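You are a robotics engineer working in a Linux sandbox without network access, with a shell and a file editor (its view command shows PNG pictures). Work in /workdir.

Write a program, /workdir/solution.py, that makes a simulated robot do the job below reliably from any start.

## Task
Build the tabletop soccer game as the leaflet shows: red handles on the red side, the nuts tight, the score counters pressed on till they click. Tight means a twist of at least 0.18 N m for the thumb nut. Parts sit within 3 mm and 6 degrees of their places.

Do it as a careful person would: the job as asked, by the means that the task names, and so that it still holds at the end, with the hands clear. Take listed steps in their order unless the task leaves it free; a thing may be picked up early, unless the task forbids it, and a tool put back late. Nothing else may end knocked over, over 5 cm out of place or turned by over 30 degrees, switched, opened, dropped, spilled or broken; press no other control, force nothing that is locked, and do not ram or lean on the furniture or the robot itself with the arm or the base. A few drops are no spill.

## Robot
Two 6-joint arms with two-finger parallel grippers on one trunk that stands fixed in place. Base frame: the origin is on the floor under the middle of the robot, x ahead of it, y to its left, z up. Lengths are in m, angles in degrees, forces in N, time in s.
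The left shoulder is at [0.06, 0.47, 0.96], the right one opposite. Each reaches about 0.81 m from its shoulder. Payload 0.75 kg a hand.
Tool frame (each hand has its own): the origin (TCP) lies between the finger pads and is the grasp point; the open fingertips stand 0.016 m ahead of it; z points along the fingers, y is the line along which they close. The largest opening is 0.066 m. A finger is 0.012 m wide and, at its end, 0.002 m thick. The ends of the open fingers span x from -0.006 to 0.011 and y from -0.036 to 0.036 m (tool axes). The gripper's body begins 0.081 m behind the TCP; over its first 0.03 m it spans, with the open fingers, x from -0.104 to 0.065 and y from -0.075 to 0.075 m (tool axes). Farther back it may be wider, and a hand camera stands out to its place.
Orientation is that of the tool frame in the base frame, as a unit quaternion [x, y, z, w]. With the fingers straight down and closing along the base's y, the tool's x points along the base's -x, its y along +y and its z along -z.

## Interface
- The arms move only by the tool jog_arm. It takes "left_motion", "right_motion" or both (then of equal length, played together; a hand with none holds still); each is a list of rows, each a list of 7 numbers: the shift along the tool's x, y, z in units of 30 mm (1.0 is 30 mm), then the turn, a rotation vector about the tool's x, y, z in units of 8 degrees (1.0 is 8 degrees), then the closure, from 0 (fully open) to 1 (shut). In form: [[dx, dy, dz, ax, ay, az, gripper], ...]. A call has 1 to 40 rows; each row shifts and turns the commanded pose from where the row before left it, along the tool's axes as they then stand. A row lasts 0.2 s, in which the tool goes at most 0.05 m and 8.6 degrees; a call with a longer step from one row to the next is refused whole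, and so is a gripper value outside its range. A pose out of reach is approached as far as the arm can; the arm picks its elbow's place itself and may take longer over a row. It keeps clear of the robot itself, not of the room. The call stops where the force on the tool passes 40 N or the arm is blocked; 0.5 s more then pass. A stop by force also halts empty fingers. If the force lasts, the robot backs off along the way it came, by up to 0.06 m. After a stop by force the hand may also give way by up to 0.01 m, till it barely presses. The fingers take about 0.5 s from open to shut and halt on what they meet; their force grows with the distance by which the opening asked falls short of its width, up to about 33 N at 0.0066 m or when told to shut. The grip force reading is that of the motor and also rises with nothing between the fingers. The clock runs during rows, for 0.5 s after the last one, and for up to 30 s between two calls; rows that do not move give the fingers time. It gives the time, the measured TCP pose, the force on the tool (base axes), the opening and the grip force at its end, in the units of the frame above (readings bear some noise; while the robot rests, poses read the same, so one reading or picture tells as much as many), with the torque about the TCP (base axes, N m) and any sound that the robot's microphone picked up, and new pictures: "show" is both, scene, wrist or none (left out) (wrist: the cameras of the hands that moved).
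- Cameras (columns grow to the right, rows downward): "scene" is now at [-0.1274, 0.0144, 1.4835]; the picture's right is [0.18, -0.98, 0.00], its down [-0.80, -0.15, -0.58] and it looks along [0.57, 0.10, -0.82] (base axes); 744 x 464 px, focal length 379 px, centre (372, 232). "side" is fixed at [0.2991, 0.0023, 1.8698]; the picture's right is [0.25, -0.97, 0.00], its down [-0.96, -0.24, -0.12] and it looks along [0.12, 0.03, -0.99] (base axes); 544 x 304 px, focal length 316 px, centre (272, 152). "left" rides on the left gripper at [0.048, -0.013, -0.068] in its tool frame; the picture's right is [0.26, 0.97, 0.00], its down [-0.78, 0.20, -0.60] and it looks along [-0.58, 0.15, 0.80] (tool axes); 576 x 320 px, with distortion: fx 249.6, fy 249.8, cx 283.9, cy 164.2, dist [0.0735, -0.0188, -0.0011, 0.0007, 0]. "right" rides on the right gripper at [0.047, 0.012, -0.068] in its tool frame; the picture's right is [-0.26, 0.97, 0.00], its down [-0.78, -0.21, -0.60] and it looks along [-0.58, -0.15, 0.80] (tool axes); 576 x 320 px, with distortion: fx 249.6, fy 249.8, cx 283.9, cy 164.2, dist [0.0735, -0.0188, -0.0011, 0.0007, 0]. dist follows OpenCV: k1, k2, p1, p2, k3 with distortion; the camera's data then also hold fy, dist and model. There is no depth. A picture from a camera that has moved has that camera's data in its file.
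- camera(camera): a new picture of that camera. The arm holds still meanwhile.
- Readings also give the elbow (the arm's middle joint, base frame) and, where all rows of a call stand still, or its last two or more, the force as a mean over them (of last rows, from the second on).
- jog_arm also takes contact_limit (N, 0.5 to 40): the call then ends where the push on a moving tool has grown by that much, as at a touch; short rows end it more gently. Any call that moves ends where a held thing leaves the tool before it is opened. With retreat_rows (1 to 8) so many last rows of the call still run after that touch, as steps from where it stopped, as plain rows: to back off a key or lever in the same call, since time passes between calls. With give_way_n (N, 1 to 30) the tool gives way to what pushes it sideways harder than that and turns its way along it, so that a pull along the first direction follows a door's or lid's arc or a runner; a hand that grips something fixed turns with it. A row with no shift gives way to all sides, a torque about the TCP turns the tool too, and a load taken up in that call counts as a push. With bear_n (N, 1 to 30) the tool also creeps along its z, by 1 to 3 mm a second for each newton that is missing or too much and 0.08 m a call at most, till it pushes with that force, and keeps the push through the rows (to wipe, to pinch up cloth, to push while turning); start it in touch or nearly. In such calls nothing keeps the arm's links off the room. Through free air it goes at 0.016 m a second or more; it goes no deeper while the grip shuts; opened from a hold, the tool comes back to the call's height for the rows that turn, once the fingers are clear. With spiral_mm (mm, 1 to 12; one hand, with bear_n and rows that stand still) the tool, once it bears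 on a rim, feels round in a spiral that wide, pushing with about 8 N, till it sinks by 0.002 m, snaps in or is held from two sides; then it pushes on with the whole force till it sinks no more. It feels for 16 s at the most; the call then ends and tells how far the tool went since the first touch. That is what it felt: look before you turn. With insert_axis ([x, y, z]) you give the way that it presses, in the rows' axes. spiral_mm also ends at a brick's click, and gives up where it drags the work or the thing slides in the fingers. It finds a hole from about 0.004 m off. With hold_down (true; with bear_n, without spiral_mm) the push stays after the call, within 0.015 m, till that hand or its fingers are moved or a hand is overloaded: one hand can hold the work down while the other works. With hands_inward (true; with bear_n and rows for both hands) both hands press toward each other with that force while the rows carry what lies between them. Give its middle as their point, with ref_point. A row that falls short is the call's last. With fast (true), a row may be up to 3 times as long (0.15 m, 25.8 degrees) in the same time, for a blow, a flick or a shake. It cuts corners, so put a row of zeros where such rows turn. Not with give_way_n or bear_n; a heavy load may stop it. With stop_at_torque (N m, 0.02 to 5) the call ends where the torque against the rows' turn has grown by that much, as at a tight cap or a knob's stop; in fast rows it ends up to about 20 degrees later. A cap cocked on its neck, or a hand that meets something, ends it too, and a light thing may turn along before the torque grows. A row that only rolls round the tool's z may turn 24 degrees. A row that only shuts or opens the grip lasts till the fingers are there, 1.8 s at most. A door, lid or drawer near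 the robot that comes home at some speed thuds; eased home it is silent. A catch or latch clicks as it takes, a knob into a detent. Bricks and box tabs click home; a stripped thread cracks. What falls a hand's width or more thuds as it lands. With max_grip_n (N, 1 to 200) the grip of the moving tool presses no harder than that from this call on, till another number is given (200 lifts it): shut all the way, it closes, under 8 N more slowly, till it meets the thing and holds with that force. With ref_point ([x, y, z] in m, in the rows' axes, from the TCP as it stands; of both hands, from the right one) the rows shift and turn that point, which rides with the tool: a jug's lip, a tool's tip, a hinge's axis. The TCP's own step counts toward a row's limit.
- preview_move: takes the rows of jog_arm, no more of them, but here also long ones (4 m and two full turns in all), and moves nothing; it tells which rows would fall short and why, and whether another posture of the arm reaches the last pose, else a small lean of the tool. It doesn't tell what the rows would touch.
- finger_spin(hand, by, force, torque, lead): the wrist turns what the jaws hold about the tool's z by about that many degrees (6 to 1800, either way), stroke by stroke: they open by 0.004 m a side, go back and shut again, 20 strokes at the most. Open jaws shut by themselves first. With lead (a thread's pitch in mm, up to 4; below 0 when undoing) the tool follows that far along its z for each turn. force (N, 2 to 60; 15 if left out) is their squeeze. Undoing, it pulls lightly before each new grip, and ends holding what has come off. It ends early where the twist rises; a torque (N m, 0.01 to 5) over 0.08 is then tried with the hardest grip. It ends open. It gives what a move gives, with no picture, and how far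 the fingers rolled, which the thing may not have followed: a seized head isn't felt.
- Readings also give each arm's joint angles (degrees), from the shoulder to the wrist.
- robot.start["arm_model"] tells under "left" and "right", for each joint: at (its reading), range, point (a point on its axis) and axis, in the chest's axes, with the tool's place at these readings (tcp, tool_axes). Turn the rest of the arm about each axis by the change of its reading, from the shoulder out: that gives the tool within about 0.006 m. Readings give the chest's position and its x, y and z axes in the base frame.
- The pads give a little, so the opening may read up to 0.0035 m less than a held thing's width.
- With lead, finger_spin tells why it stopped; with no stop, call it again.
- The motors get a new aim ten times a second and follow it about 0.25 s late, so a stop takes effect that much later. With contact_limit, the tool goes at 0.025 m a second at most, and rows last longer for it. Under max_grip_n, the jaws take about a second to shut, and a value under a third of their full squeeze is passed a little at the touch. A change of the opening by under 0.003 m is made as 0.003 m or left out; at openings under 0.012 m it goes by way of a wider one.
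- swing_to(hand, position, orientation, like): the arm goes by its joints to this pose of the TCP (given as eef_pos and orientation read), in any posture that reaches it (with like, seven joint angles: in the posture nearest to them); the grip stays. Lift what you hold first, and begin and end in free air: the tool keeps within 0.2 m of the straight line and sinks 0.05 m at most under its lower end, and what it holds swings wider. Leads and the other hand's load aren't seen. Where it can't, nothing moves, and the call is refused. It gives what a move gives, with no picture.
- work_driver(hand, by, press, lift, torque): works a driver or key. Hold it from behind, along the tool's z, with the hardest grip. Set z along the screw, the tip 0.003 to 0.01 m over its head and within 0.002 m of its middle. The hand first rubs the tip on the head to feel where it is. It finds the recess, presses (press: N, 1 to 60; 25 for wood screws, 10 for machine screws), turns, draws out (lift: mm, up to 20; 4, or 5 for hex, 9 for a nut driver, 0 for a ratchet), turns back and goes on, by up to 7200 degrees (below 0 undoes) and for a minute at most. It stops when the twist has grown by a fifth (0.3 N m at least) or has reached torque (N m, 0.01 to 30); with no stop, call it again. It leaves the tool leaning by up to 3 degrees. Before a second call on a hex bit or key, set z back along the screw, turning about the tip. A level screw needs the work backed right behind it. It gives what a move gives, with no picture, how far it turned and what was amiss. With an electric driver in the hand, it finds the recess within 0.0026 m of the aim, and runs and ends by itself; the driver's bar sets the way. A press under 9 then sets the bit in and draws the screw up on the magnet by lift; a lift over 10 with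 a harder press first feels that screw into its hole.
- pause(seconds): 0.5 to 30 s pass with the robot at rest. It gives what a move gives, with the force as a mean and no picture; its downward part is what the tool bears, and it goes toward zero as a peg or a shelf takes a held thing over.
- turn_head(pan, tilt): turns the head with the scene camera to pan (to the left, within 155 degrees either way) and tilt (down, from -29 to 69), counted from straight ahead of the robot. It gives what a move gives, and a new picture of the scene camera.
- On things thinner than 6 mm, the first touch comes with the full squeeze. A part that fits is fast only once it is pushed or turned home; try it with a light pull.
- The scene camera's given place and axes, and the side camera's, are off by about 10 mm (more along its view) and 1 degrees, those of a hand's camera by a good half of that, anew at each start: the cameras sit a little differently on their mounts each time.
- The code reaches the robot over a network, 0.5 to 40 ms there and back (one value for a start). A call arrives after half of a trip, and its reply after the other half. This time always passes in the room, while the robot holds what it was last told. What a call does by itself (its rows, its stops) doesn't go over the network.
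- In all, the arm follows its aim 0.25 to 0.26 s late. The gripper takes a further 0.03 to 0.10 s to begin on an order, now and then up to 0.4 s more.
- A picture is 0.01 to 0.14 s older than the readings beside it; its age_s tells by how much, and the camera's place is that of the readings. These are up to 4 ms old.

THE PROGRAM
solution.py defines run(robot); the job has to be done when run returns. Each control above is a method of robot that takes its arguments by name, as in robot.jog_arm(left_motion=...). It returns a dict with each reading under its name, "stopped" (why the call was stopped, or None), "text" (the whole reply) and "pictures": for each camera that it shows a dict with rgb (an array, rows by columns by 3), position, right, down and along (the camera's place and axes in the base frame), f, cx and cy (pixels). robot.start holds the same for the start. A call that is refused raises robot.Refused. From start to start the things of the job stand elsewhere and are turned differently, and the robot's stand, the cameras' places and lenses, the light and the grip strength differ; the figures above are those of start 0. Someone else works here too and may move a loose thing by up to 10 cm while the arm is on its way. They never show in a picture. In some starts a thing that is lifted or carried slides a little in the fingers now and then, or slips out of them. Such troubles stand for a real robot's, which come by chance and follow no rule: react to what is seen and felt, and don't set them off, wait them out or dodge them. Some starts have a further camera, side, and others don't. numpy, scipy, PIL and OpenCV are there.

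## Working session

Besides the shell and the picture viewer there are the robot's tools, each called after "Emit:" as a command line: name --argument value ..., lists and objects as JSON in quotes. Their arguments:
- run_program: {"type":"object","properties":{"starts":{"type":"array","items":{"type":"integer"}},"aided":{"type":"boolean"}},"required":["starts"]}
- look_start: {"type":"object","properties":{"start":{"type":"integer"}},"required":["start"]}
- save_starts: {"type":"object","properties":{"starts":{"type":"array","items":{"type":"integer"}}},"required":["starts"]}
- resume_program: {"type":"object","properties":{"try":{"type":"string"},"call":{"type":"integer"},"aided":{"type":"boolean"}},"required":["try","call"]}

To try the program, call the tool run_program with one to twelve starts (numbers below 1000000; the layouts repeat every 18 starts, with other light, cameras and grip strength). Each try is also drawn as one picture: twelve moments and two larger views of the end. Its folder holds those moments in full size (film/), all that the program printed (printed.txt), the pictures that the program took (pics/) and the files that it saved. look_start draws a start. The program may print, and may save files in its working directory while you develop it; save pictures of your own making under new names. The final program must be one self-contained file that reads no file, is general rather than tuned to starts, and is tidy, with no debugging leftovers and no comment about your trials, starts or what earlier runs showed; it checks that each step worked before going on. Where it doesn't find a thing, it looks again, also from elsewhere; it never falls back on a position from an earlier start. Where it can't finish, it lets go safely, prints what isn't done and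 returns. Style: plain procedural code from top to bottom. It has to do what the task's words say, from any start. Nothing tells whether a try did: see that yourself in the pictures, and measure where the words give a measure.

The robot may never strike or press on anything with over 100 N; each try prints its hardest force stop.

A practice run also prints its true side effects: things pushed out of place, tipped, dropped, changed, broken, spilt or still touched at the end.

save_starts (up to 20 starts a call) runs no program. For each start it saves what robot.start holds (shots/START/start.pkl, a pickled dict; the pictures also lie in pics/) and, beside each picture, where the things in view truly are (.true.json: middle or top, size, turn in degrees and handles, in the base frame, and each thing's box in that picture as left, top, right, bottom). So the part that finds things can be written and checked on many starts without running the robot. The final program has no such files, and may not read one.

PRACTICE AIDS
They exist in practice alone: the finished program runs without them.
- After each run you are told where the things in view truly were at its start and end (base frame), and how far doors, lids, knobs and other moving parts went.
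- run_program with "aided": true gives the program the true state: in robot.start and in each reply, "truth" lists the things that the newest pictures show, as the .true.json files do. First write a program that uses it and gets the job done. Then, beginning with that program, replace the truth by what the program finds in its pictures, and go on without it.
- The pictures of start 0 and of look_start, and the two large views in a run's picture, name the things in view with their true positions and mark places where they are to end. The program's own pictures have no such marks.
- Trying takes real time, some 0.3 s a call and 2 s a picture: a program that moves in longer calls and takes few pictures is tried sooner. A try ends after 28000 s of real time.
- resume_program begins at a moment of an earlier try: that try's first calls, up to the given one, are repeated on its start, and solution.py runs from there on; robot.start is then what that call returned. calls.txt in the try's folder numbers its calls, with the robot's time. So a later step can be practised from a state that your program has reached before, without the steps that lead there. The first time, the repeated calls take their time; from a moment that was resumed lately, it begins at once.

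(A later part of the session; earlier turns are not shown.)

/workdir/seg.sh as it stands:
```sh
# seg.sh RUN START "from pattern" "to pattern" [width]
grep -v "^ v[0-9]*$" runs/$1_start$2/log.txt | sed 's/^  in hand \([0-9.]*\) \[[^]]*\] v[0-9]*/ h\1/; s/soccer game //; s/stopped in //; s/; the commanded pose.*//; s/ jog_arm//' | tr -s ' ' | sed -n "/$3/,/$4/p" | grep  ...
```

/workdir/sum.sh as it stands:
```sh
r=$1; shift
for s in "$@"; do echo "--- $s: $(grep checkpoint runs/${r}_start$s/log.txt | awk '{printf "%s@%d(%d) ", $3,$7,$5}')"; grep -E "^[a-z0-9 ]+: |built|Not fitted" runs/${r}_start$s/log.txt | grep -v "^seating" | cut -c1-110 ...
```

Emit:
run_program --starts '[1,6,8,11,12,18,21,22,23,25,28,32]' --aided true

```text
start 1: the program ran to its end; ended at 3663 s after 2296 calls; force stops 0; side effects: none; picture: runs/040_start1/film.png
truly, at the start (base frame, m): soccer game box middle [0.482, 0.033, 0.784], turned -90.0 degrees; red keeper rod middle [0.457, 0.32, 0.787], turned -86.0 degrees; blue striker rod middle [0.406, 0.467, 0.775], turned 96.0 degrees; red striker rod middle [0.46, 0.265, 0.787], turned -86.0 degrees; blue keeper rod middle [0.453, 0.371, 0.787], turned -86.0 degrees; red goal middle [0.606, -0.265, 0.783], turned 170.0 degrees; top rail middle [0.465, -0.353, 0.762], turned 177.0 degrees; blue goal middle [0.468, -0.272, 0.783], turned 22.0 degrees; top rail middle [0.485, -0.402, 0.762], turned 0.0 degrees; red score counter middle [0.333, -0.161, 0.753], turned 90.0 degrees; thumb nut middle [0.383, -0.281, 0.755], turned 178.0 degrees; thumb nut middle [0.56, -0.197, 0.755], turned -90.0 degrees; blue score counter middle [0.311, -0.283, 0.754], turned -157.0 degrees; thumb nut middle [0.39, -0.198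, 0.755], turned -8.0 degrees; thumb nut middle [0.652, -0.117, 0.747], turned 164.0 degrees; soccer parts board middle [0.485, -0.3, 0.748], turned -90.0 degrees
truly, at the end (base frame, m): soccer game box middle [0.472, 0.012, 0.784], turned -93.0 degrees; red keeper rod middle [0.456, 0.11, 0.785], turned -93.0 degrees; blue striker rod middle [0.496, 0.041, 0.785], turned 87.0 degrees; red striker rod middle [0.45, -0.02, 0.785], turned -93.0 degrees; blue keeper rod middle [0.489, -0.082, 0.785], turned 87.0 degrees; red goal middle [0.481, 0.156, 0.785], turned -93.0 degrees; top rail middle [0.391, 0.018, 0.814], turned -93.0 degrees; blue goal middle [0.466, -0.131, 0.785], turned 87.0 degrees; top rail middle [0.553, 0.008, 0.814], turned 87.0 degrees; red score counter middle [0.481, 0.156, 0.828], turned 86.0 degrees; thumb nut middle [0.547, -0.117, 0.827], turned 54.0 degrees; thumb nut middle [0.398, 0.141, 0.827], turned 167.0 degrees; blue score counter middle [0.466, -0.131, 0.828], turned 87.0 degrees; thumb nut middle [0.385, -0.108, 0.827], turned -106.0 degrees; thumb nut middle [0.56, 0.133, 0.827], turned 157.0 degrees; rod rack middle [0.458, 0.347, 0.772], turned -86.0 degrees

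start 6: the program ran to its end; ended at 3443 s after 2125 calls; force stops 0; side effects: none; picture: runs/040_start6/film.png
truly, at the start (base frame, m): soccer game box middle [0.474, 0.193, 0.784], turned -85.0 degrees; red keeper rod middle [0.516, 0.497, 0.787], turned -85.0 degrees; blue striker rod middle [0.507, 0.603, 0.787], turned -85.0 degrees; red striker rod middle [0.521, 0.442, 0.787], turned -85.0 degrees; blue keeper rod middle [0.512, 0.548, 0.787], turned -85.0 degrees; red goal middle [0.602, -0.115, 0.783], turned 124.0 degrees; top rail middle [0.485, -0.198, 0.762], turned 0.0 degrees; blue goal middle [0.411, -0.136, 0.783], turned -97.0 degrees; top rail middle [0.513, -0.297, 0.75], turned 3.0 degrees; red score counter middle [0.338, -0.062, 0.756], turned 177.0 degrees; thumb nut middle [0.63, -0.024, 0.755], turned 171.0 degrees; thumb nut middle [0.658, -0.194, 0.751], turned 57.0 degrees; blue score counter middle [0.317, -0.126, 0.755], turned 161.0 degrees; thumb nut middle [0.5, -0.047, 0.755], turned -90.0 degrees; thumb nut middle [0.443, -0.072, 0.755], turned 56.0 degrees; soccer parts board middle [0.485, -0.15, 0.748], turned -90.0 degrees
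truly, at the end (base frame, m): soccer game box middle [0.366, 0.205, 0.784], turned -90.0 degrees; red keeper rod middle [0.346, 0.302, 0.785], turned -90.0 degrees; blue striker rod middle [0.385, 0.235, 0.785], turned 90.0 degrees; red striker rod middle [0.346, 0.176, 0.785], turned -90.0 degrees; blue keeper rod middle [0.387, 0.109, 0.785], turned 90.0 degrees; red goal middle [0.366, 0.349, 0.785], turned -90.0 degrees; top rail middle [0.286, 0.206, 0.814], turned 90.0 degrees; blue goal middle [0.368, 0.061, 0.785], turned 90.0 degrees; top rail middle [0.447, 0.206, 0.814], turned -89.0 degrees; red score counter middle [0.366, 0.349, 0.828], turned -91.0 degrees; thumb nut middle [0.446, 0.331, 0.827], turned -45.0 degrees; thumb nut middle [0.448, 0.081, 0.827], turned -157.0 degrees; blue score counter middle [0.368, 0.061, 0.828], turned -90.0 degrees; thumb nut middle [0.284, 0.33, 0.827], turned 114.0 degrees; thumb nut middle [0.286, 0.08, 0.827], turned 23.0 degrees; rod rack middle [0.517, 0.523, 0.772], turned -85.0 degrees

start 8: the program ran to its end; ended at 2951 s after 1961 calls; force stops 0; side effects: none; picture: runs/040_start8/film.png
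truly, at the start (base frame, m): soccer game box middle [0.482, 0.022, 0.784], turned 154.0 degrees; red keeper rod middle [0.488, 0.336, 0.787], turned -91.0 degrees; blue striker rod middle [0.49, 0.443, 0.787], turned -91.0 degrees; red striker rod middle [0.487, 0.281, 0.787], turned -91.0 degrees; blue keeper rod middle [0.489, 0.387, 0.787], turned -91.0 degrees; red goal middle [0.593, -0.274, 0.783], turned -90.0 degrees; top rail middle [0.485, -0.348, 0.762], turned 0.0 degrees; blue goal middle [0.486, -0.267, 0.783], turned -171.0 degrees; top rail middle [0.515, -0.411, 0.762], turned 176.0 degrees; red score counter middle [0.365, -0.2, 0.762], turned -90.0 degrees; thumb nut middle [0.62, -0.197, 0.755], turned -90.0 degrees; thumb nut middle [0.311, -0.251, 0.749], turned -27.0 degrees; blue score counter middle [0.397, -0.237, 0.756], turned 80.0 degrees; thumb nut middle [0.448, -0.178, 0.755], turned 114.0 degrees; thumb nut middle [0.566, -0.225, 0.755], turned -18.0 degrees; soccer parts board middle [0.485, -0.3, 0.748], turned -90.0 degrees
truly, at the end (base frame, m): soccer game box middle [0.371, 0.036, 0.784], turned 91.0 degrees; red keeper rod middle [0.393, -0.057, 0.785], turned 91.0 degrees; blue striker rod middle [0.351, 0.005, 0.785], turned -89.0 degrees; red striker rod middle [0.39, 0.066, 0.785], turned 91.0 degrees; blue keeper rod middle [0.35, 0.129, 0.785], turned -89.0 degrees; red goal middle [0.372, -0.108, 0.785], turned 91.0 degrees; top rail middle [0.291, 0.036, 0.814], turned 91.0 degrees; blue goal middle [0.37, 0.18, 0.785], turned -89.0 degrees; top rail middle [0.452, 0.036, 0.814], turned -89.0 degrees; red score counter middle [0.372, -0.108, 0.828], turned 90.0 degrees; thumb nut middle [0.288, 0.16, 0.827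], turned -80.0 degrees; thumb nut middle [0.45, 0.162, 0.827], turned 105.0 degrees; blue score counter middle [0.37, 0.18, 0.828], turned 91.0 degrees; thumb nut middle [0.291, -0.09, 0.827], turned -87.0 degrees; thumb nut middle [0.453, -0.088, 0.827], turned 48.0 degrees; rod rack middle [0.492, 0.362, 0.772], turned -91.0 degrees

start 11: the program ran to its end; ended at 2359 s after 1053 calls; force stops 1, the hardest at 40 N; side effects: none; picture: runs/040_start11/film.png
truly, at the start (base frame, m): soccer game box middle [0.469, 0.032, 0.784], turned -176.0 degrees; red keeper rod middle [0.512, 0.32, 0.787], turned -91.0 degrees; blue striker rod middle [0.513, 0.427, 0.787], turned -91.0 degrees; red striker rod middle [0.511, 0.265, 0.787], turned -91.0 degrees; blue keeper rod middle [0.512, 0.372, 0.787], turned -91.0 degrees; red goal middle [0.592, -0.268, 0.783], turned -89.0 degrees; top rail middle [0.595, -0.338, 0.76], turned 177.0 degrees; blue goal middle [0.478, -0.27, 0.783], turned -89.0 degrees; top rail middle [0.437, -0.419, 0.76], turned -9.0 degrees; red score counter middle [0.376, -0.167, 0.756], turned 109.0 degrees; thumb nut middle [0.618, -0.191, 0.755], turned -89.0 degrees; thumb nut middle [0.311, -0.188, 0.752], turned 81.0 degrees; blue score counter middle [0.363, -0.257, 0.756], turned -35.0 degrees; thumb nut middle [0.498, -0.193, 0.755], turned -89.0 degrees; thumb nut middle [0.56, -0.212, 0.755], turned 161.0 degrees; soccer parts board middle [0.485, -0.296, 0.748], turned -89.0 degrees
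truly, at the end (base frame, m): soccer game box middle [0.511, 0.046, 0.784], turned -91.0 degrees; red keeper rod middle [0.493, 0.143, 0.785], turned -91.0 degrees; blue striker rod middle [0.53, 0.076, 0.785], turned 89.0 degrees; red striker rod middle [0.491, 0.012, 0.785], turned -91.0 degrees; blue keeper rod middle [0.532, -0.051, 0.785], turned 89.0 degrees; red goal middle [0.513, 0.19, 0.785], turned -91.0 degrees; top rail middle [0.43, 0.048, 0.814], turned -91.0 degrees; blue goal middle [0.51, -0.098, 0.785], turned 90.0 degrees; top rail middle [0.437, -0.419, 0.76], turned -9.0 degrees; red score counter middle [0.376, -0.167, 0.756], turned 109.0 degrees; thumb nut middle [0.618, -0.191, 0.755], turned -89.0 degrees; thumb nut middle [0.311, -0.188, 0.752], turned 81.0 degrees; blue score counter middle [0.363, -0.257, 0.756], turned -52.0 degrees; thumb nut middle [0.498, -0.193, 0.755], turned -89.0 degrees; thumb nut middle [0.56, -0.212, 0.755], turned 161.0 degrees; rod rack middle [0.515, 0.346, 0.772], turned -91.0 degrees

start 12: the program ran to its end; ended at 3280 s after 2124 calls; force stops 0; side effects: none; picture: runs/040_start12/film.png
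truly, at the start (base frame, m): soccer game box middle [0.483, 0.064, 0.784], turned 9.0 degrees; red keeper rod middle [0.494, 0.347, 0.787], turned -95.0 degrees; blue striker rod middle [0.502, 0.453, 0.787], turned -95.0 degrees; red striker rod middle [0.489, 0.292, 0.787], turned -95.0 degrees; blue keeper rod middle [0.498, 0.398, 0.787], turned -95.0 degrees; red goal middle [0.59, -0.241, 0.783], turned -84.0 degrees; top rail middle [0.49, -0.325, 0.762], turned 6.0 degrees; blue goal middle [0.499, -0.249, 0.783], turned -9.0 degrees; top rail middle [0.495, -0.379, 0.762], turned 6.0 degrees; red score counter middle [0.335, -0.181, 0.756], turned 127.0 degrees; thumb nut middle [0.609, -0.162, 0.755], turned -84.0 degrees; thumb nut middle [0.469, -0.168, 0.755], turned -103.0 degrees; blue score counter middle [0.315, -0.283, 0.755], turned -174.0 degrees; thumb nut middle [0.44, -0.247, 0.755], turned -2.0 degrees; thumb nut middle [0.374, -0.283, 0.755], turned -33.0 degrees; rod rack middle [0.499, 0.372, 0.772], turned -95.0 degrees
truly, at the end (base frame, m): soccer game box middle [0.367, 0.041, 0.784], turned 89.0 degrees; red keeper rod middle [0.384, -0.052, 0.785], turned 88.0 degrees; blue striker rod middle [0.347, 0.012, 0.785], turned -92.0 degrees; red striker rod middle [0.387, 0.074, 0.785], turned 89.0 degrees; blue keeper rod middle [0.349, 0.139, 0.785], turned -91.0 degrees; red goal middle [0.364, -0.102, 0.785], turned 89.0 degrees; top rail middle [0.286, 0.044, 0.814], turned 89.0 degrees; blue goal middle [0.371, 0.186, 0.785], turned -91.0 degrees; top rail middle [0.447, 0.04, 0.814], turned -92.0 degrees; red score counter middle [0.364, -0.102, 0.828], turned -91.0 degrees; thumb nut middle [0.289, 0.168, 0.827], turned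 -69.0 degrees; thumb nut middle [0.283, -0.082, 0.827], turned 162.0 degrees; blue score counter middle [0.371, 0.186, 0.828], turned -92.0 degrees; thumb nut middle [0.451, 0.164, 0.827], turned 31.0 degrees; thumb nut middle [0.445, -0.085, 0.827], turned 130.0 degrees; rod rack middle [0.499, 0.371, 0.772], turned -95.0 degrees

start 18: the program ran to its end; ended at 3969 s after 2234 calls; force stops 0; side effects: none; picture: runs/040_start18/film.png
truly, at the start (base frame, m): soccer game box middle [0.532, 0.03, 0.784], turned 1.0 degrees; red keeper rod middle [0.502, 0.374, 0.787], turned -88.0 degrees; blue striker rod middle [0.499, 0.48, 0.787], turned -88.0 degrees; red striker rod middle [0.503, 0.318, 0.787], turned -88.0 degrees; blue keeper rod middle [0.501, 0.425, 0.787], turned -88.0 degrees; red goal middle [0.631, -0.212, 0.783], turned 84.0 degrees; top rail middle [0.532, -0.301, 0.762], turned 1.0 degrees; blue goal middle [0.525, -0.227, 0.783], turned -89.0 degrees; top rail middle [0.533, -0.355, 0.762], turned 1.0 degrees; red score counter middle [0.359, -0.136, 0.753], turned -179.0 degrees; thumb nut middle [0.704, -0.211, 0.751], turned -79.0 degrees; thumb nut middle [0.605, -0.149, 0.755], turned -89.0 degrees; blue score counter middle [0.411, -0.125, 0.756], turned 127.0 degrees; thumb nut middle [0.545, -0.15, 0.755], turned -89.0 degrees; thumb nut middle [0.478, -0.13, 0.755], turned 53.0 degrees; soccer parts board middle [0.532, -0.253, 0.748], turned -89.0 degrees
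truly, at the end (base frame, m): soccer game box middle [0.553, 0.084, 0.784], turned 81.0 degrees; red keeper rod middle [0.558, -0.011, 0.785], turned 81.0 degrees; blue striker rod middle [0.529, 0.053, 0.785], turned -99.0 degrees; red striker rod middle [0.579, 0.111, 0.785], turned 81.0 degrees; blue keeper rod middle [0.55, 0.183, 0.785], turned -99.0 degrees; red goal middle [0.532, -0.058, 0.785], turned 81.0 degrees; top rail middle [0.474, 0.096, 0.814], turned 81.0 degrees; blue goal middle [0.576, 0.227, 0.785], turned -99.0 degrees; top rail middle [0.632, 0.071, 0.814], turned 81.0 degrees; red score counter middle [0.359, -0.136, 0.753], turned -179.0 degrees; thumb nut middle [0.704, -0.211, 0.751], turned -79.0 degrees; thumb nut middle [0.653, 0.195, 0.827], turned -112.0 degrees; blue score counter middle [0.411, -0.124, 0.756], turned 111.0 degrees; thumb nut middle [0.492, 0.22, 0.827], turned -148.0 degrees; thumb nut middle [0.454, -0.027, 0.827], turned 37.0 degrees; rod rack middle [0.505, 0.399, 0.772], turned -88.0 degrees

start 21: the program ran to its end; ended at 4302 s after 2548 calls; force stops 0; side effects: none; picture: runs/040_start21/film.png
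truly, at the start (base frame, m): soccer game box middle [0.485, 0.032, 0.784], turned -4.0 degrees; red keeper rod middle [0.511, 0.349, 0.787], turned -83.0 degrees; blue striker rod middle [0.498, 0.454, 0.787], turned -83.0 degrees; red striker rod middle [0.517, 0.294, 0.787], turned -83.0 degrees; blue keeper rod middle [0.504, 0.4, 0.787], turned -83.0 degrees; red goal middle [0.593, -0.274, 0.783], turned -90.0 degrees; top rail middle [0.485, -0.348, 0.762], turned 0.0 degrees; blue goal middle [0.438, -0.259, 0.783], turned -99.0 degrees; top rail middle [0.52, -0.414, 0.762], turned -170.0 degrees; red score counter middle [0.363, -0.18, 0.756], turned 113.0 degrees; thumb nut middle [0.575, -0.178, 0.755], turned -173.0 degrees; thumb nut middle [0.659, -0.322, 0.751], turned -105.0 degrees; blue score counter middle [0.34, -0.254, 0.756], turned 135.0 degrees; thumb nut middle [0.495, -0.162, 0.752], turned 18.0 degrees; thumb nut middle [0.428, -0.176, 0.755], turned -114.0 degrees; soccer parts board middle [0.485, -0.3, 0.748], turned -90.0 degrees
truly, at the end (base frame, m): soccer game box middle [0.4, 0.12, 0.784], turned -119.0 degrees; red keeper rod middle [0.43, 0.214, 0.785], turned -119.0 degrees; blue striker rod middle [0.435, 0.139, 0.785], turned 61.0 degrees; red striker rod middle [0.367, 0.1, 0.785], turned -119.0 degrees; blue keeper rod middle [0.373, 0.028, 0.785], turned 60.0 degrees; red goal middle [0.47, 0.246, 0.785], turned -119.0 degrees; top rail middle [0.329, 0.16, 0.814], turned 61.0 degrees; blue goal middle [0.33, -0.006, 0.785], turned 61.0 degrees; top rail middle [0.471, 0.081, 0.814], turned -119.0 degrees; red score counter middle [0.47, 0.246, 0.828], turned 61.0 degrees; thumb nut middle [0.41, -0.029, 0.827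], turned 178.0 degrees; thumb nut middle [0.532, 0.189, 0.827], turned 154.0 degrees; blue score counter middle [0.33, -0.006, 0.828], turned -119.0 degrees; thumb nut middle [0.268, 0.05, 0.827], turned -116.0 degrees; thumb nut middle [0.39, 0.268, 0.827], turned -120.0 degrees; soccer parts board middle [0.484, -0.3, 0.748], turned -90.0 degrees

start 22: the program ran to its end; ended at 3208 s after 2078 calls; force stops 0; side effects: none; picture: runs/040_start22/film.png
truly, at the start (base frame, m): soccer game box middle [0.525, 0.04, 0.784], turned -86.0 degrees; red keeper rod middle [0.469, 0.348, 0.787], turned -81.0 degrees; blue striker rod middle [0.452, 0.454, 0.787], turned -81.0 degrees; red striker rod middle [0.478, 0.294, 0.787], turned -81.0 degrees; blue keeper rod middle [0.461, 0.399, 0.787], turned -81.0 degrees; red goal middle [0.622, -0.265, 0.783], turned -59.0 degrees; top rail middle [0.48, -0.343, 0.762], turned 0.0 degrees; blue goal middle [0.492, -0.291, 0.783], turned -78.0 degrees; top rail middle [0.48, -0.397, 0.762], turned 0.0 degrees; red score counter middle [0.362, -0.169, 0.756], turned 27.0 degrees; thumb nut middle [0.613, -0.176, 0.755], turned 83.0 degrees; thumb nut middle [0.55, -0.174, 0.755], turned 85.0 degrees; blue score counter middle [0.361, -0.266, 0.762], turned -90.0 degrees; thumb nut middle [0.496, -0.192, 0.755], turned -90.0 degrees; thumb nut middle [0.436, -0.191, 0.755], turned -90.0 degrees; soccer parts board middle [0.48, -0.295, 0.748], turned -90.0 degrees
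truly, at the end (base frame, m): soccer game box middle [0.447, 0.052, 0.784], turned -98.0 degrees; red keeper rod middle [0.443, 0.147, 0.785], turned -98.0 degrees; blue striker rod middle [0.473, 0.079, 0.785], turned 82.0 degrees; red striker rod middle [0.423, 0.023, 0.785], turned -98.0 degrees; blue keeper rod middle [0.454, -0.047, 0.785], turned 82.0 degrees; red goal middle [0.468, 0.195, 0.785], turned -99.0 degrees; top rail middle [0.368, 0.065, 0.814], turned 82.0 degrees; blue goal middle [0.427, -0.09, 0.785], turned 82.0 degrees; top rail middle [0.527, 0.041, 0.814], turned 82.0 degrees; red score counter middle [0.468, 0.195, 0.828], turned 80.0 degrees; thumb nut middle [0.545, 0.165, 0.827], turned -169.0 degrees; thumb nut middle [0.385, 0.188, 0.827], turned -15.0 degrees; blue score counter middle [0.427, -0.09, 0.828], turned 83.0 degrees; thumb nut middle [0.51, -0.083, 0.827], turned -52.0 degrees; thumb nut middle [0.35, -0.06, 0.827], turned -82.0 degrees; rod rack middle [0.469, 0.374, 0.772], turned -81.0 degrees

start 23: the program ran to its end; ended at 3072 s after 1965 calls; force stops 0; side effects: none; picture: runs/040_start23/film.png
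truly, at the start (base frame, m): soccer game box middle [0.45, 0.147, 0.784], turned -85.0 degrees; red keeper rod middle [0.402, 0.43, 0.787], turned -88.0 degrees; blue striker rod middle [0.399, 0.537, 0.787], turned -88.0 degrees; red striker rod middle [0.404, 0.375, 0.787], turned -88.0 degrees; blue keeper rod middle [0.4, 0.482, 0.787], turned -88.0 degrees; red goal middle [0.618, -0.179, 0.781], turned 84.0 degrees; top rail middle [0.435, -0.248, 0.762], turned 0.0 degrees; blue goal middle [0.429, -0.174, 0.783], turned -90.0 degrees; top rail middle [0.526, -0.323, 0.761], turned 165.0 degrees; red score counter middle [0.402, -0.213, 0.756], turned 66.0 degrees; thumb nut middle [0.586, -0.073, 0.755], turned 92.0 degrees; thumb nut middle [0.59, -0.124, 0.755], turned 159.0 degrees; blue score counter middle [0.298, -0.14, 0.756], turned -84.0 degrees; thumb nut middle [0.445, -0.127, 0.755], turned 2.0 degrees; thumb nut middle [0.52, -0.074, 0.755], turned 55.0 degrees; soccer parts board middle [0.435, -0.2, 0.748], turned -90.0 degrees
truly, at the end (base frame, m): soccer game box middle [0.334, 0.144, 0.784], turned -90.0 degrees; red keeper rod middle [0.315, 0.241, 0.785], turned -90.0 degrees; blue striker rod middle [0.354, 0.174, 0.785], turned 90.0 degrees; red striker rod middle [0.315, 0.114, 0.785], turned -91.0 degrees; blue keeper rod middle [0.355, 0.047, 0.785], turned 90.0 degrees; red goal middle [0.335, 0.287, 0.785], turned -90.0 degrees; top rail middle [0.415, 0.144, 0.814], turned 89.0 degrees; blue goal middle [0.334, 0.0, 0.785], turned 90.0 degrees; top rail middle [0.252, 0.143, 0.814], turned -90.0 degrees; red score counter middle [0.335, 0.287, 0.828], turned -90.0 degrees; thumb nut middle [0.416, 0.268, 0.827], turned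 -134.0 degrees; thumb nut middle [0.254, 0.269, 0.827], turned -113.0 degrees; blue score counter middle [0.334, 0.0, 0.828], turned 90.0 degrees; thumb nut middle [0.252, 0.019, 0.827], turned -25.0 degrees; thumb nut middle [0.414, 0.018, 0.827], turned 58.0 degrees; rod rack middle [0.405, 0.457, 0.772], turned -88.0 degrees

start 25: the program ran to its end; ended at 3565 s after 2186 calls; force stops 0; side effects: none; picture: runs/040_start25/film.png
truly, at the start (base frame, m): soccer game box middle [0.473, 0.131, 0.784], turned -94.0 degrees; red keeper rod middle [0.44, 0.449, 0.787], turned -104.0 degrees; blue striker rod middle [0.465, 0.553, 0.787], turned -104.0 degrees; red striker rod middle [0.427, 0.395, 0.787], turned -104.0 degrees; blue keeper rod middle [0.452, 0.499, 0.787], turned -104.0 degrees; red goal middle [0.612, -0.167, 0.781], turned 97.0 degrees; top rail middle [0.435, -0.248, 0.762], turned 0.0 degrees; blue goal middle [0.409, -0.162, 0.783], turned -56.0 degrees; top rail middle [0.503, -0.303, 0.762], turned -4.0 degrees; red score counter middle [0.285, -0.1, 0.756], turned -147.0 degrees; thumb nut middle [0.595, -0.099, 0.755], turned 57.0 degrees; thumb nut middle [0.508, -0.165, 0.755], turned -17.0 degrees; blue score counter middle [0.303, -0.165, 0.756], turned 89.0 degrees; thumb nut middle [0.454, -0.074, 0.755], turned 77.0 degrees; thumb nut middle [0.523, -0.075, 0.755], turned -112.0 degrees; soccer parts board middle [0.435, -0.2, 0.748], turned -90.0 degrees
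truly, at the end (base frame, m): soccer game box middle [0.336, 0.169, 0.784], turned -90.0 degrees; red keeper rod middle [0.317, 0.266, 0.785], turned -90.0 degrees; blue striker rod middle [0.357, 0.202, 0.785], turned 90.0 degrees; red striker rod middle [0.317, 0.135, 0.785], turned -90.0 degrees; blue keeper rod middle [0.355, 0.072, 0.785], turned 90.0 degrees; red goal middle [0.337, 0.314, 0.785], turned -90.0 degrees; top rail middle [0.256, 0.169, 0.814], turned 90.0 degrees; blue goal middle [0.336, 0.025, 0.785], turned 90.0 degrees; top rail middle [0.417, 0.169, 0.814], turned 90.0 degrees; red score counter middle [0.337, 0.314, 0.828], turned 90.0 degrees; thumb nut middle [0.418, 0.294, 0.827], turned 35.0 degrees; thumb nut middle [0.255, 0.044, 0.827], turned -45.0 degrees; blue score counter middle [0.336, 0.025, 0.828], turned 90.0 degrees; thumb nut middle [0.417, 0.044, 0.827], turned 50.0 degrees; thumb nut middle [0.256, 0.294, 0.827], turned 85.0 degrees; rod rack middle [0.45, 0.473, 0.772], turned -104.0 degrees

start 28: the program ran to its end; ended at 3044 s after 1981 calls; force stops 0; side effects: none; picture: runs/040_start28/film.png
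truly, at the start (base frame, m): soccer game box middle [0.543, 0.033, 0.784], turned -99.0 degrees; red keeper rod middle [0.511, 0.326, 0.787], turned -91.0 degrees; blue striker rod middle [0.596, 0.476, 0.774], turned -63.0 degrees; red striker rod middle [0.51, 0.271, 0.787], turned -91.0 degrees; blue keeper rod middle [0.512, 0.378, 0.787], turned -91.0 degrees; red goal middle [0.643, -0.274, 0.783], turned -90.0 degrees; top rail middle [0.535, -0.348, 0.762], turned 0.0 degrees; blue goal middle [0.505, -0.28, 0.783], turned 137.0 degrees; top rail middle [0.535, -0.402, 0.762], turned 0.0 degrees; red score counter middle [0.422, -0.194, 0.756], turned -85.0 degrees; thumb nut middle [0.706, -0.22, 0.752], turned -15.0 degrees; thumb nut middle [0.603, -0.204, 0.755], turned -135.0 degrees; blue score counter middle [0.372, -0.254, 0.756], turned 175.0 degrees; thumb nut middle [0.363, -0.342, 0.751], turned -78.0 degrees; thumb nut middle [0.482, -0.202, 0.755], turned 158.0 degrees; soccer parts board middle [0.535, -0.3, 0.748], turned -90.0 degrees
truly, at the end (base frame, m): soccer game box middle [0.419, 0.025, 0.784], turned -91.0 degrees; red keeper rod middle [0.402, 0.123, 0.785], turned -91.0 degrees; blue striker rod middle [0.439, 0.055, 0.785], turned 89.0 degrees; red striker rod middle [0.397, -0.004, 0.785], turned -91.0 degrees; blue keeper rod middle [0.437, -0.072, 0.785], turned 89.0 degrees; red goal middle [0.423, 0.169, 0.785], turned -91.0 degrees; top rail middle [0.338, 0.028, 0.814], turned 89.0 degrees; blue goal middle [0.417, -0.118, 0.785], turned 89.0 degrees; top rail middle [0.499, 0.023, 0.814], turned 89.0 degrees; red score counter middle [0.423, 0.169, 0.828], turned -91.0 degrees; thumb nut middle [0.502, 0.149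, 0.827], turned -79.0 degrees; thumb nut middle [0.497, -0.101, 0.827], turned -102.0 degrees; blue score counter middle [0.417, -0.118, 0.828], turned 89.0 degrees; thumb nut middle [0.34, 0.152, 0.827], turned 110.0 degrees; thumb nut middle [0.335, -0.098, 0.827], turned -150.0 degrees; rod rack middle [0.515, 0.352, 0.772], turned -91.0 degrees

start 32: the program ran to its end; ended at 3994 s after 2396 calls; force stops 0; side effects: none; picture: runs/040_start32/film.png
truly, at the start (base frame, m): soccer game box middle [0.445, 0.08, 0.784], turned -90.0 degrees; red keeper rod middle [0.413, 0.375, 0.787], turned -99.0 degrees; blue striker rod middle [0.43, 0.48, 0.787], turned -99.0 degrees; red striker rod middle [0.404, 0.32, 0.787], turned -99.0 degrees; blue keeper rod middle [0.421, 0.426, 0.787], turned -99.0 degrees; red goal middle [0.533, -0.221, 0.783], turned -18.0 degrees; top rail middle [0.435, -0.298, 0.762], turned 0.0 degrees; blue goal middle [0.429, -0.226, 0.783], turned 99.0 degrees; top rail middle [0.435, -0.352, 0.762], turned 0.0 degrees; red score counter middle [0.351, -0.126, 0.756], turned 101.0 degrees; thumb nut middle [0.57, -0.147, 0.755], turned -90.0 degrees; thumb nut middle [0.51, -0.147, 0.755], turned -90.0 degrees; blue score counter middle [0.291, -0.231, 0.756], turned -7.0 degrees; thumb nut middle [0.61, -0.303, 0.749], turned -121.0 degrees; thumb nut middle [0.335, -0.195, 0.755], turned -98.0 degrees; soccer parts board middle [0.435, -0.25, 0.748], turned -90.0 degrees
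truly, at the end (base frame, m): soccer game box middle [0.325, 0.098, 0.784], turned -93.0 degrees; red keeper rod middle [0.311, 0.196, 0.785], turned -94.0 degrees; blue striker rod middle [0.347, 0.126, 0.785], turned 87.0 degrees; red striker rod middle [0.307, 0.067, 0.785], turned -93.0 degrees; blue keeper rod middle [0.339, 0.0, 0.785], turned 87.0 degrees; red goal middle [0.333, 0.242, 0.785], turned -93.0 degrees; top rail middle [0.243, 0.104, 0.814], turned 87.0 degrees; blue goal middle [0.316, -0.046, 0.785], turned 87.0 degrees; top rail middle [0.405, 0.094, 0.814], turned 86.0 degrees; red score counter middle [0.333, 0.242, 0.828], turned 86.0 degrees; thumb nut middle [0.251, 0.228, 0.827], turned 147.0 degrees; thumb nut middle [0.398, -0.031, 0.827], turned -82.0 degrees; blue score counter middle [0.316, -0.046, 0.828], turned -93.0 degrees; thumb nut middle [0.413, 0.218, 0.827], turned 122.0 degrees; thumb nut middle [0.237, -0.022, 0.827], turned -46.0 degrees; rod rack middle [0.42, 0.4, 0.772], turned -99.0 degrees
```

```bash
cd /workdir; cp -r src old/src_040; sh sum.sh 040 1 6 8 11 12 18 21 22 23 25 28 32 | sed 's/^\(--- [0-9]*:\).*rail_[12]@\([0-9]*\)[^ ]* \(nut\)/\1 rails@\2 \3/' | cut -c1-230
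```

```text
--- 1: rails@1282 nut_2@1624(878) nut_3@2204(1323) nut_4@2613(1641) nut_1@3191(2068) red_counter@3345(2147) blue_counter@3546(2255) red_keeper_rod@3606(2278) blue_keeper_rod@3621(2282) red_striker_rod@3629(2285) blue_striker_rod@3
      1 blue striker rod: the arm was stopped: stopped in row 5 (left hand): the held thing left the tool; the command
      1 The game is built.
--- 6: rails@1253 nut_2@1607(877) nut_3@2042(1216) nut_1@2461(1539) nut_4@2888(1864) blue_counter@3175(1996) red_counter@3397(2106) red_keeper_rod@3405(2109) blue_keeper_rod@3412(2112) red_striker_rod@3419(2115) blue_striker_rod@3
      1 red goal: the fingers don't get down beside it
      1 blue counter: the fingers don't get down beside it
      1 The game is built.
--- 8: rails@1047 nut_2@1407(808) nut_3@1754(1105) nut_1@2176(1442) nut_4@2616(1793) red_counter@2699(1838) blue_counter@2853(1919) red_keeper_rod@2866(1923) blue_keeper_rod@2923(1948) red_striker_rod@2929(1951) blue_striker_rod@2
      1 The game is built.
--- 11: cal@126(39) stock@274(79) box@826(413) blue_goal@907(462) red_goal@1036(540) red_keeper_rod@1123(582) blue_keeper_rod@1629(752) blue_striker_rod@1712(789) red_striker_rod@1785(824) rail_2@1875(866) 
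      1 blue keeper rod: the arm was stopped: stopped in row 37 (left hand): the force on the tool passed its limit at
      1 blue keeper rod: it isn't to be seen
     14 rail 1: no grasp reaches it
      1 Not fitted: rail 1, nut 1, nut 2, nut 3, nut 4, red counter, blue counter
--- 12: rails@1197 nut_3@1609(921) nut_1@1950(1209) nut_2@2394(1543) nut_4@2810(1884) blue_counter@2978(1973) red_counter@3225(2104) red_keeper_rod@3243(2108) blue_keeper_rod@3251(2111) red_striker_rod@3258(2114) blue_striker_rod@
      1 blue counter: the fingers haven't closed on it
      1 red counter: the fingers haven't closed on it
      1 The game is built.
--- 18: rails@1265 nut_1@2249(1141) nut_2@2668(1464) nut_3@3431(2041) 
      1 nut 1: it isn't where it was
      1 nut 1: it isn't to be seen
     14 nut 4: no grasp reaches it
      1 Not fitted: nut 4, red counter, blue counter
--- 21: rails@1499 nut_1@1968(1029) nut_3@2765(1594) nut_4@3358(1983) nut_2@3861(2338) red_counter@4073(2445) blue_counter@4241(2528) red_keeper_rod@4260(2532) blue_keeper_rod@4269(2535) red_striker_rod@4277(2538) blue_striker_rod
      1 box: the arm was stopped: stopped in row 1 (left hand): the held thing left the tool; the commanded pose is no
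      1 red goal: it isn't where it was
      1 red keeper rod: the arm was stopped: stopped in row 8 (left hand): the held thing left the tool; the commanded
      1 blue keeper rod: the arm was stopped: stopped in row 7 (left hand): the held thing left the tool; the commande
      1 nut 3: it doesn't go in
      1 nut 4: the box isn't where it was
      1 The game is built.
--- 22: rails@1066 nut_2@1409(793) nut_1@1960(1214) nut_4@2373(1548) nut_3@2790(1880) blue_counter@2880(1932) red_counter@3094(2038) red_keeper_rod@3103(2041) blue_keeper_rod@3112(2044) red_striker_rod@3175(2067) blue_striker_rod@
      1 The game is built.
--- 23: rails@1111 nut_1@1467(816) nut_4@1834(1120) nut_2@2235(1429) nut_3@2648(1751) red_counter@2805(1830) blue_counter@3016(1944) red_keeper_rod@3034(1949) blue_keeper_rod@3040(1952) red_striker_rod@3047(1955) blue_striker_rod@
      1 red goal: the fingers don't get down beside it
      1 The game is built.
--- 25: rails@1239 nut_3@1699(907) nut_1@2234(1285) nut_2@2674(1619) nut_4@3100(1955) blue_counter@3272(2038) red_counter@3516(2167) red_keeper_rod@3526(2170) blue_keeper_rod@3533(2173) red_striker_rod@3542(2176) blue_striker_rod@
      1 red goal: the arm was stopped: stopped in row 8 (left hand): the held thing left the tool; the commanded pose 
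      1 red goal: the arm was stopped: a row fell short
      1 nut 1: the arm was stopped: a row fell short
      1 The game is built.
--- 28: rails@1052 nut_2@1403(796) nut_3@1764(1098) nut_1@2161(1425) nut_4@2615(1765) blue_counter@2768(1850) red_counter@2982(1960) red_keeper_rod@2990(1963) blue_keeper_rod@3003(1967) red_striker_rod@3011(1970) blue_striker_rod@
      1 The game is built.
--- 32: rails@1162 nut_1@1511(851) nut_4@1859(1140) nut_2@2310(1481) nut_3@2722(1804) red_counter@2877(1886) blue_counter@3168(2019) red_keeper_rod@3219(2039) blue_keeper_rod@3226(2042) 
      1 blue counter: it isn't where it was
      1 Not fitted: red striker rod
```

```bash
cd /workdir; sh seg.sh 040 11 "checkpoint stock" "checkpoint box" 150 | grep -v TRUE; sh seg.sh 040 18 "checkpoint stock" "checkpoint box" 150 | grep -v TRUE;  sh seg.sh 040 21 "checkpoint stock" "checkpoint box" 150 | grep -v TRUE
```

```text
== checkpoint stock call 79 clock 274.3 cpu 76
look box 1.51 (466.3 38.1 739.9 yaw -174.9 tilt 0.3)
drag to (524.0 40.0 740.0 yaw -98.0 tilt 0.0) 31 reach 0.647
 stud left 1.62 [-0.21 -0.7 -0.23]
 stud right 1.39 [0.1 0.01 0.9 ]
 seen box 1.42 (521.8 35.3 739.7 yaw -100.2 tilt 0.2) [-2. -5. -0.]
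look box 1.42 (521.8 35.3 739.7 yaw -100.2 tilt 0.2)
drag to (504.0 50.0 740.0 yaw -90.0 tilt 0.0) 31 reach 0.657
 stud left 1.73 [0.28 0.34 0.05]
 stud right 1.42 [ 0.99 0.98 -0.28]
 seen box 1.42 (504.4 50.8 740.1 yaw -90.4 tilt 0.1) [0. 1. 0.]
look box 1.42 (504.4 50.8 740.1 yaw -90.4 tilt 0.1)
drag to (504.0 50.0 740.0 yaw -90.0 tilt 0.0) 31 reach 0.657
 stud left 1.63 [ 0.04 -0.6 -0.47]
 stud right 1.45 [0.5 0.07 0.53]
 seen box 1.4 (504.7 51.7 740.5 yaw -89.8 tilt 0.1) [1. 2. 0.]
look box 1.4 (504.7 51.7 740.5 yaw -89.8 tilt 0.1)
drag to (504.0 50.0 740.0 yaw -90.0 tilt 0.0) 31 reach 0.657
 stud left 1.65 [ 0.98 -0.62 -0.5 ]
 stud right 1.47 [1.1 0.17 0.76]
 seen box 1.39 (502.6 50.8 740.0 yaw -90.0 tilt 0.1) [-1. 1. -0.]
look box 1.39 (502.6 50.8 740.0 yaw -90.0 tilt 0.1)
drag to (504.0 50.0 740.0 yaw -90.0 tilt 0.0) 31 reach 0.657
 stud left 1.64 [ 0.74 -0.46 -0.28]
 stud right 1.47 [ 0.82 -0.07 0.96]
 seen box 1.4 (506.8 52.2 740.3 yaw -89.9 tilt 0.1) [3. 2. 0.]
look box 1.4 (506.8 52.2 740.3 yaw -89.9 tilt 0.1)
drag to (504.0 50.0 740.0 yaw -90.0 tilt 0.0) 31 reach 0.657
 stud left 1.66 [ 1.33 -1.22 -0.46]
 stud right 1.43 [ 0.85 -0.13 0.61]
== checkpoint box call 413 clock 826.4 cpu 115
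== checkpoint stock call 92 clock 332.0 cpu 105
look box 1.41 (536.7 29.6 739.6 yaw 0.3 tilt 0.3)
drag to (528.0 80.0 740.0 yaw 74.0 tilt 0.0) 31 reach 0.654
 stud left 1.58 [-0.72 0.85 -0.21]
 stud right 1.39 [-0.55 -0.48 -0.08]
 seen box 1.57 (524.6 77.6 740.0 yaw 72.7 tilt 0.2) [-3. -2. -0.]
look box 1.57 (524.6 77.6 740.0 yaw 72.7 tilt 0.2)
== checkpoint box call 153 clock 436.5 cpu 113
== checkpoint stock call 75 clock 262.2 cpu 72
look box 1.65 (488.4 32.1 740.2 yaw -3.9 tilt 0.2)
drag to (497.0 30.0 740.0 yaw -90.0 tilt 0.0) 31 reach 0.639
 stud left 1.63 [0.06 0.05 0.2 ]
 stud right 1.57 [0.03 0.45 0.68]
 [122] ['row 1 (left hand): the held thing left the tool
box: the arm was stopped: row 1 (left hand): the held thing left the tool
 seen box 1.66 (469.5 54.5 740.1 yaw -68.0 tilt 0.1) [-8. -0. 0.]
look box 1.66 (469.5 54.5 740.1 yaw -68.0 tilt 0.1)
drag to (497.0 40.0 740.0 yaw -98.0 tilt 0.0) 31 reach 0.625
 stud left 1.57 [1.58 0.84 0.56]
 stud right 1.48 [1.19 2.02 0.28]
 seen box 1.62 (498.5 41.9 739.7 yaw -97.2 tilt 0.2) [ 1. 2. -0.]
look box 1.62 (498.5 41.9 739.7 yaw -97.2 tilt 0.2)
== checkpoint box call 187 clock 453.1 cpu 86
```

```bash
cd /workdir && ls && wc -l src/*.py
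```

```text
cache
cal14.pkl
dev.py
e1.py
e2.py
e3.py
ed.py
geo.py
lg.sh
m_0.py
m_box.py
m_x.py
main.py
mem.log
mk.sh
mkcache.py
old
pics
probe2.py
runs
seg.sh
shapefit.py
shots
solution.py
src
st_enter.py
st_feel.py
start0
sum.sh
t.py
t_box.py
t_ck.py
t_fake.py
t_j.py
t_nutstart.py
t_plan.py
t_r15.py
t_survey.py
t_twin.py
truth.py
util.py
v
vv.py
zoom.py
   140 src/a_geometry.py
   242 src/b_arms.py
   261 src/c_vision.py
   206 src/d_parts.py
   239 src/e_seeing.py
   260 src/f_moving.py
   113 src/g_box.py
   179 src/h_planning.py
   169 src/i_handling.py
   269 src/j_fitting.py
   154 src/k_job.py
  2232 total
```

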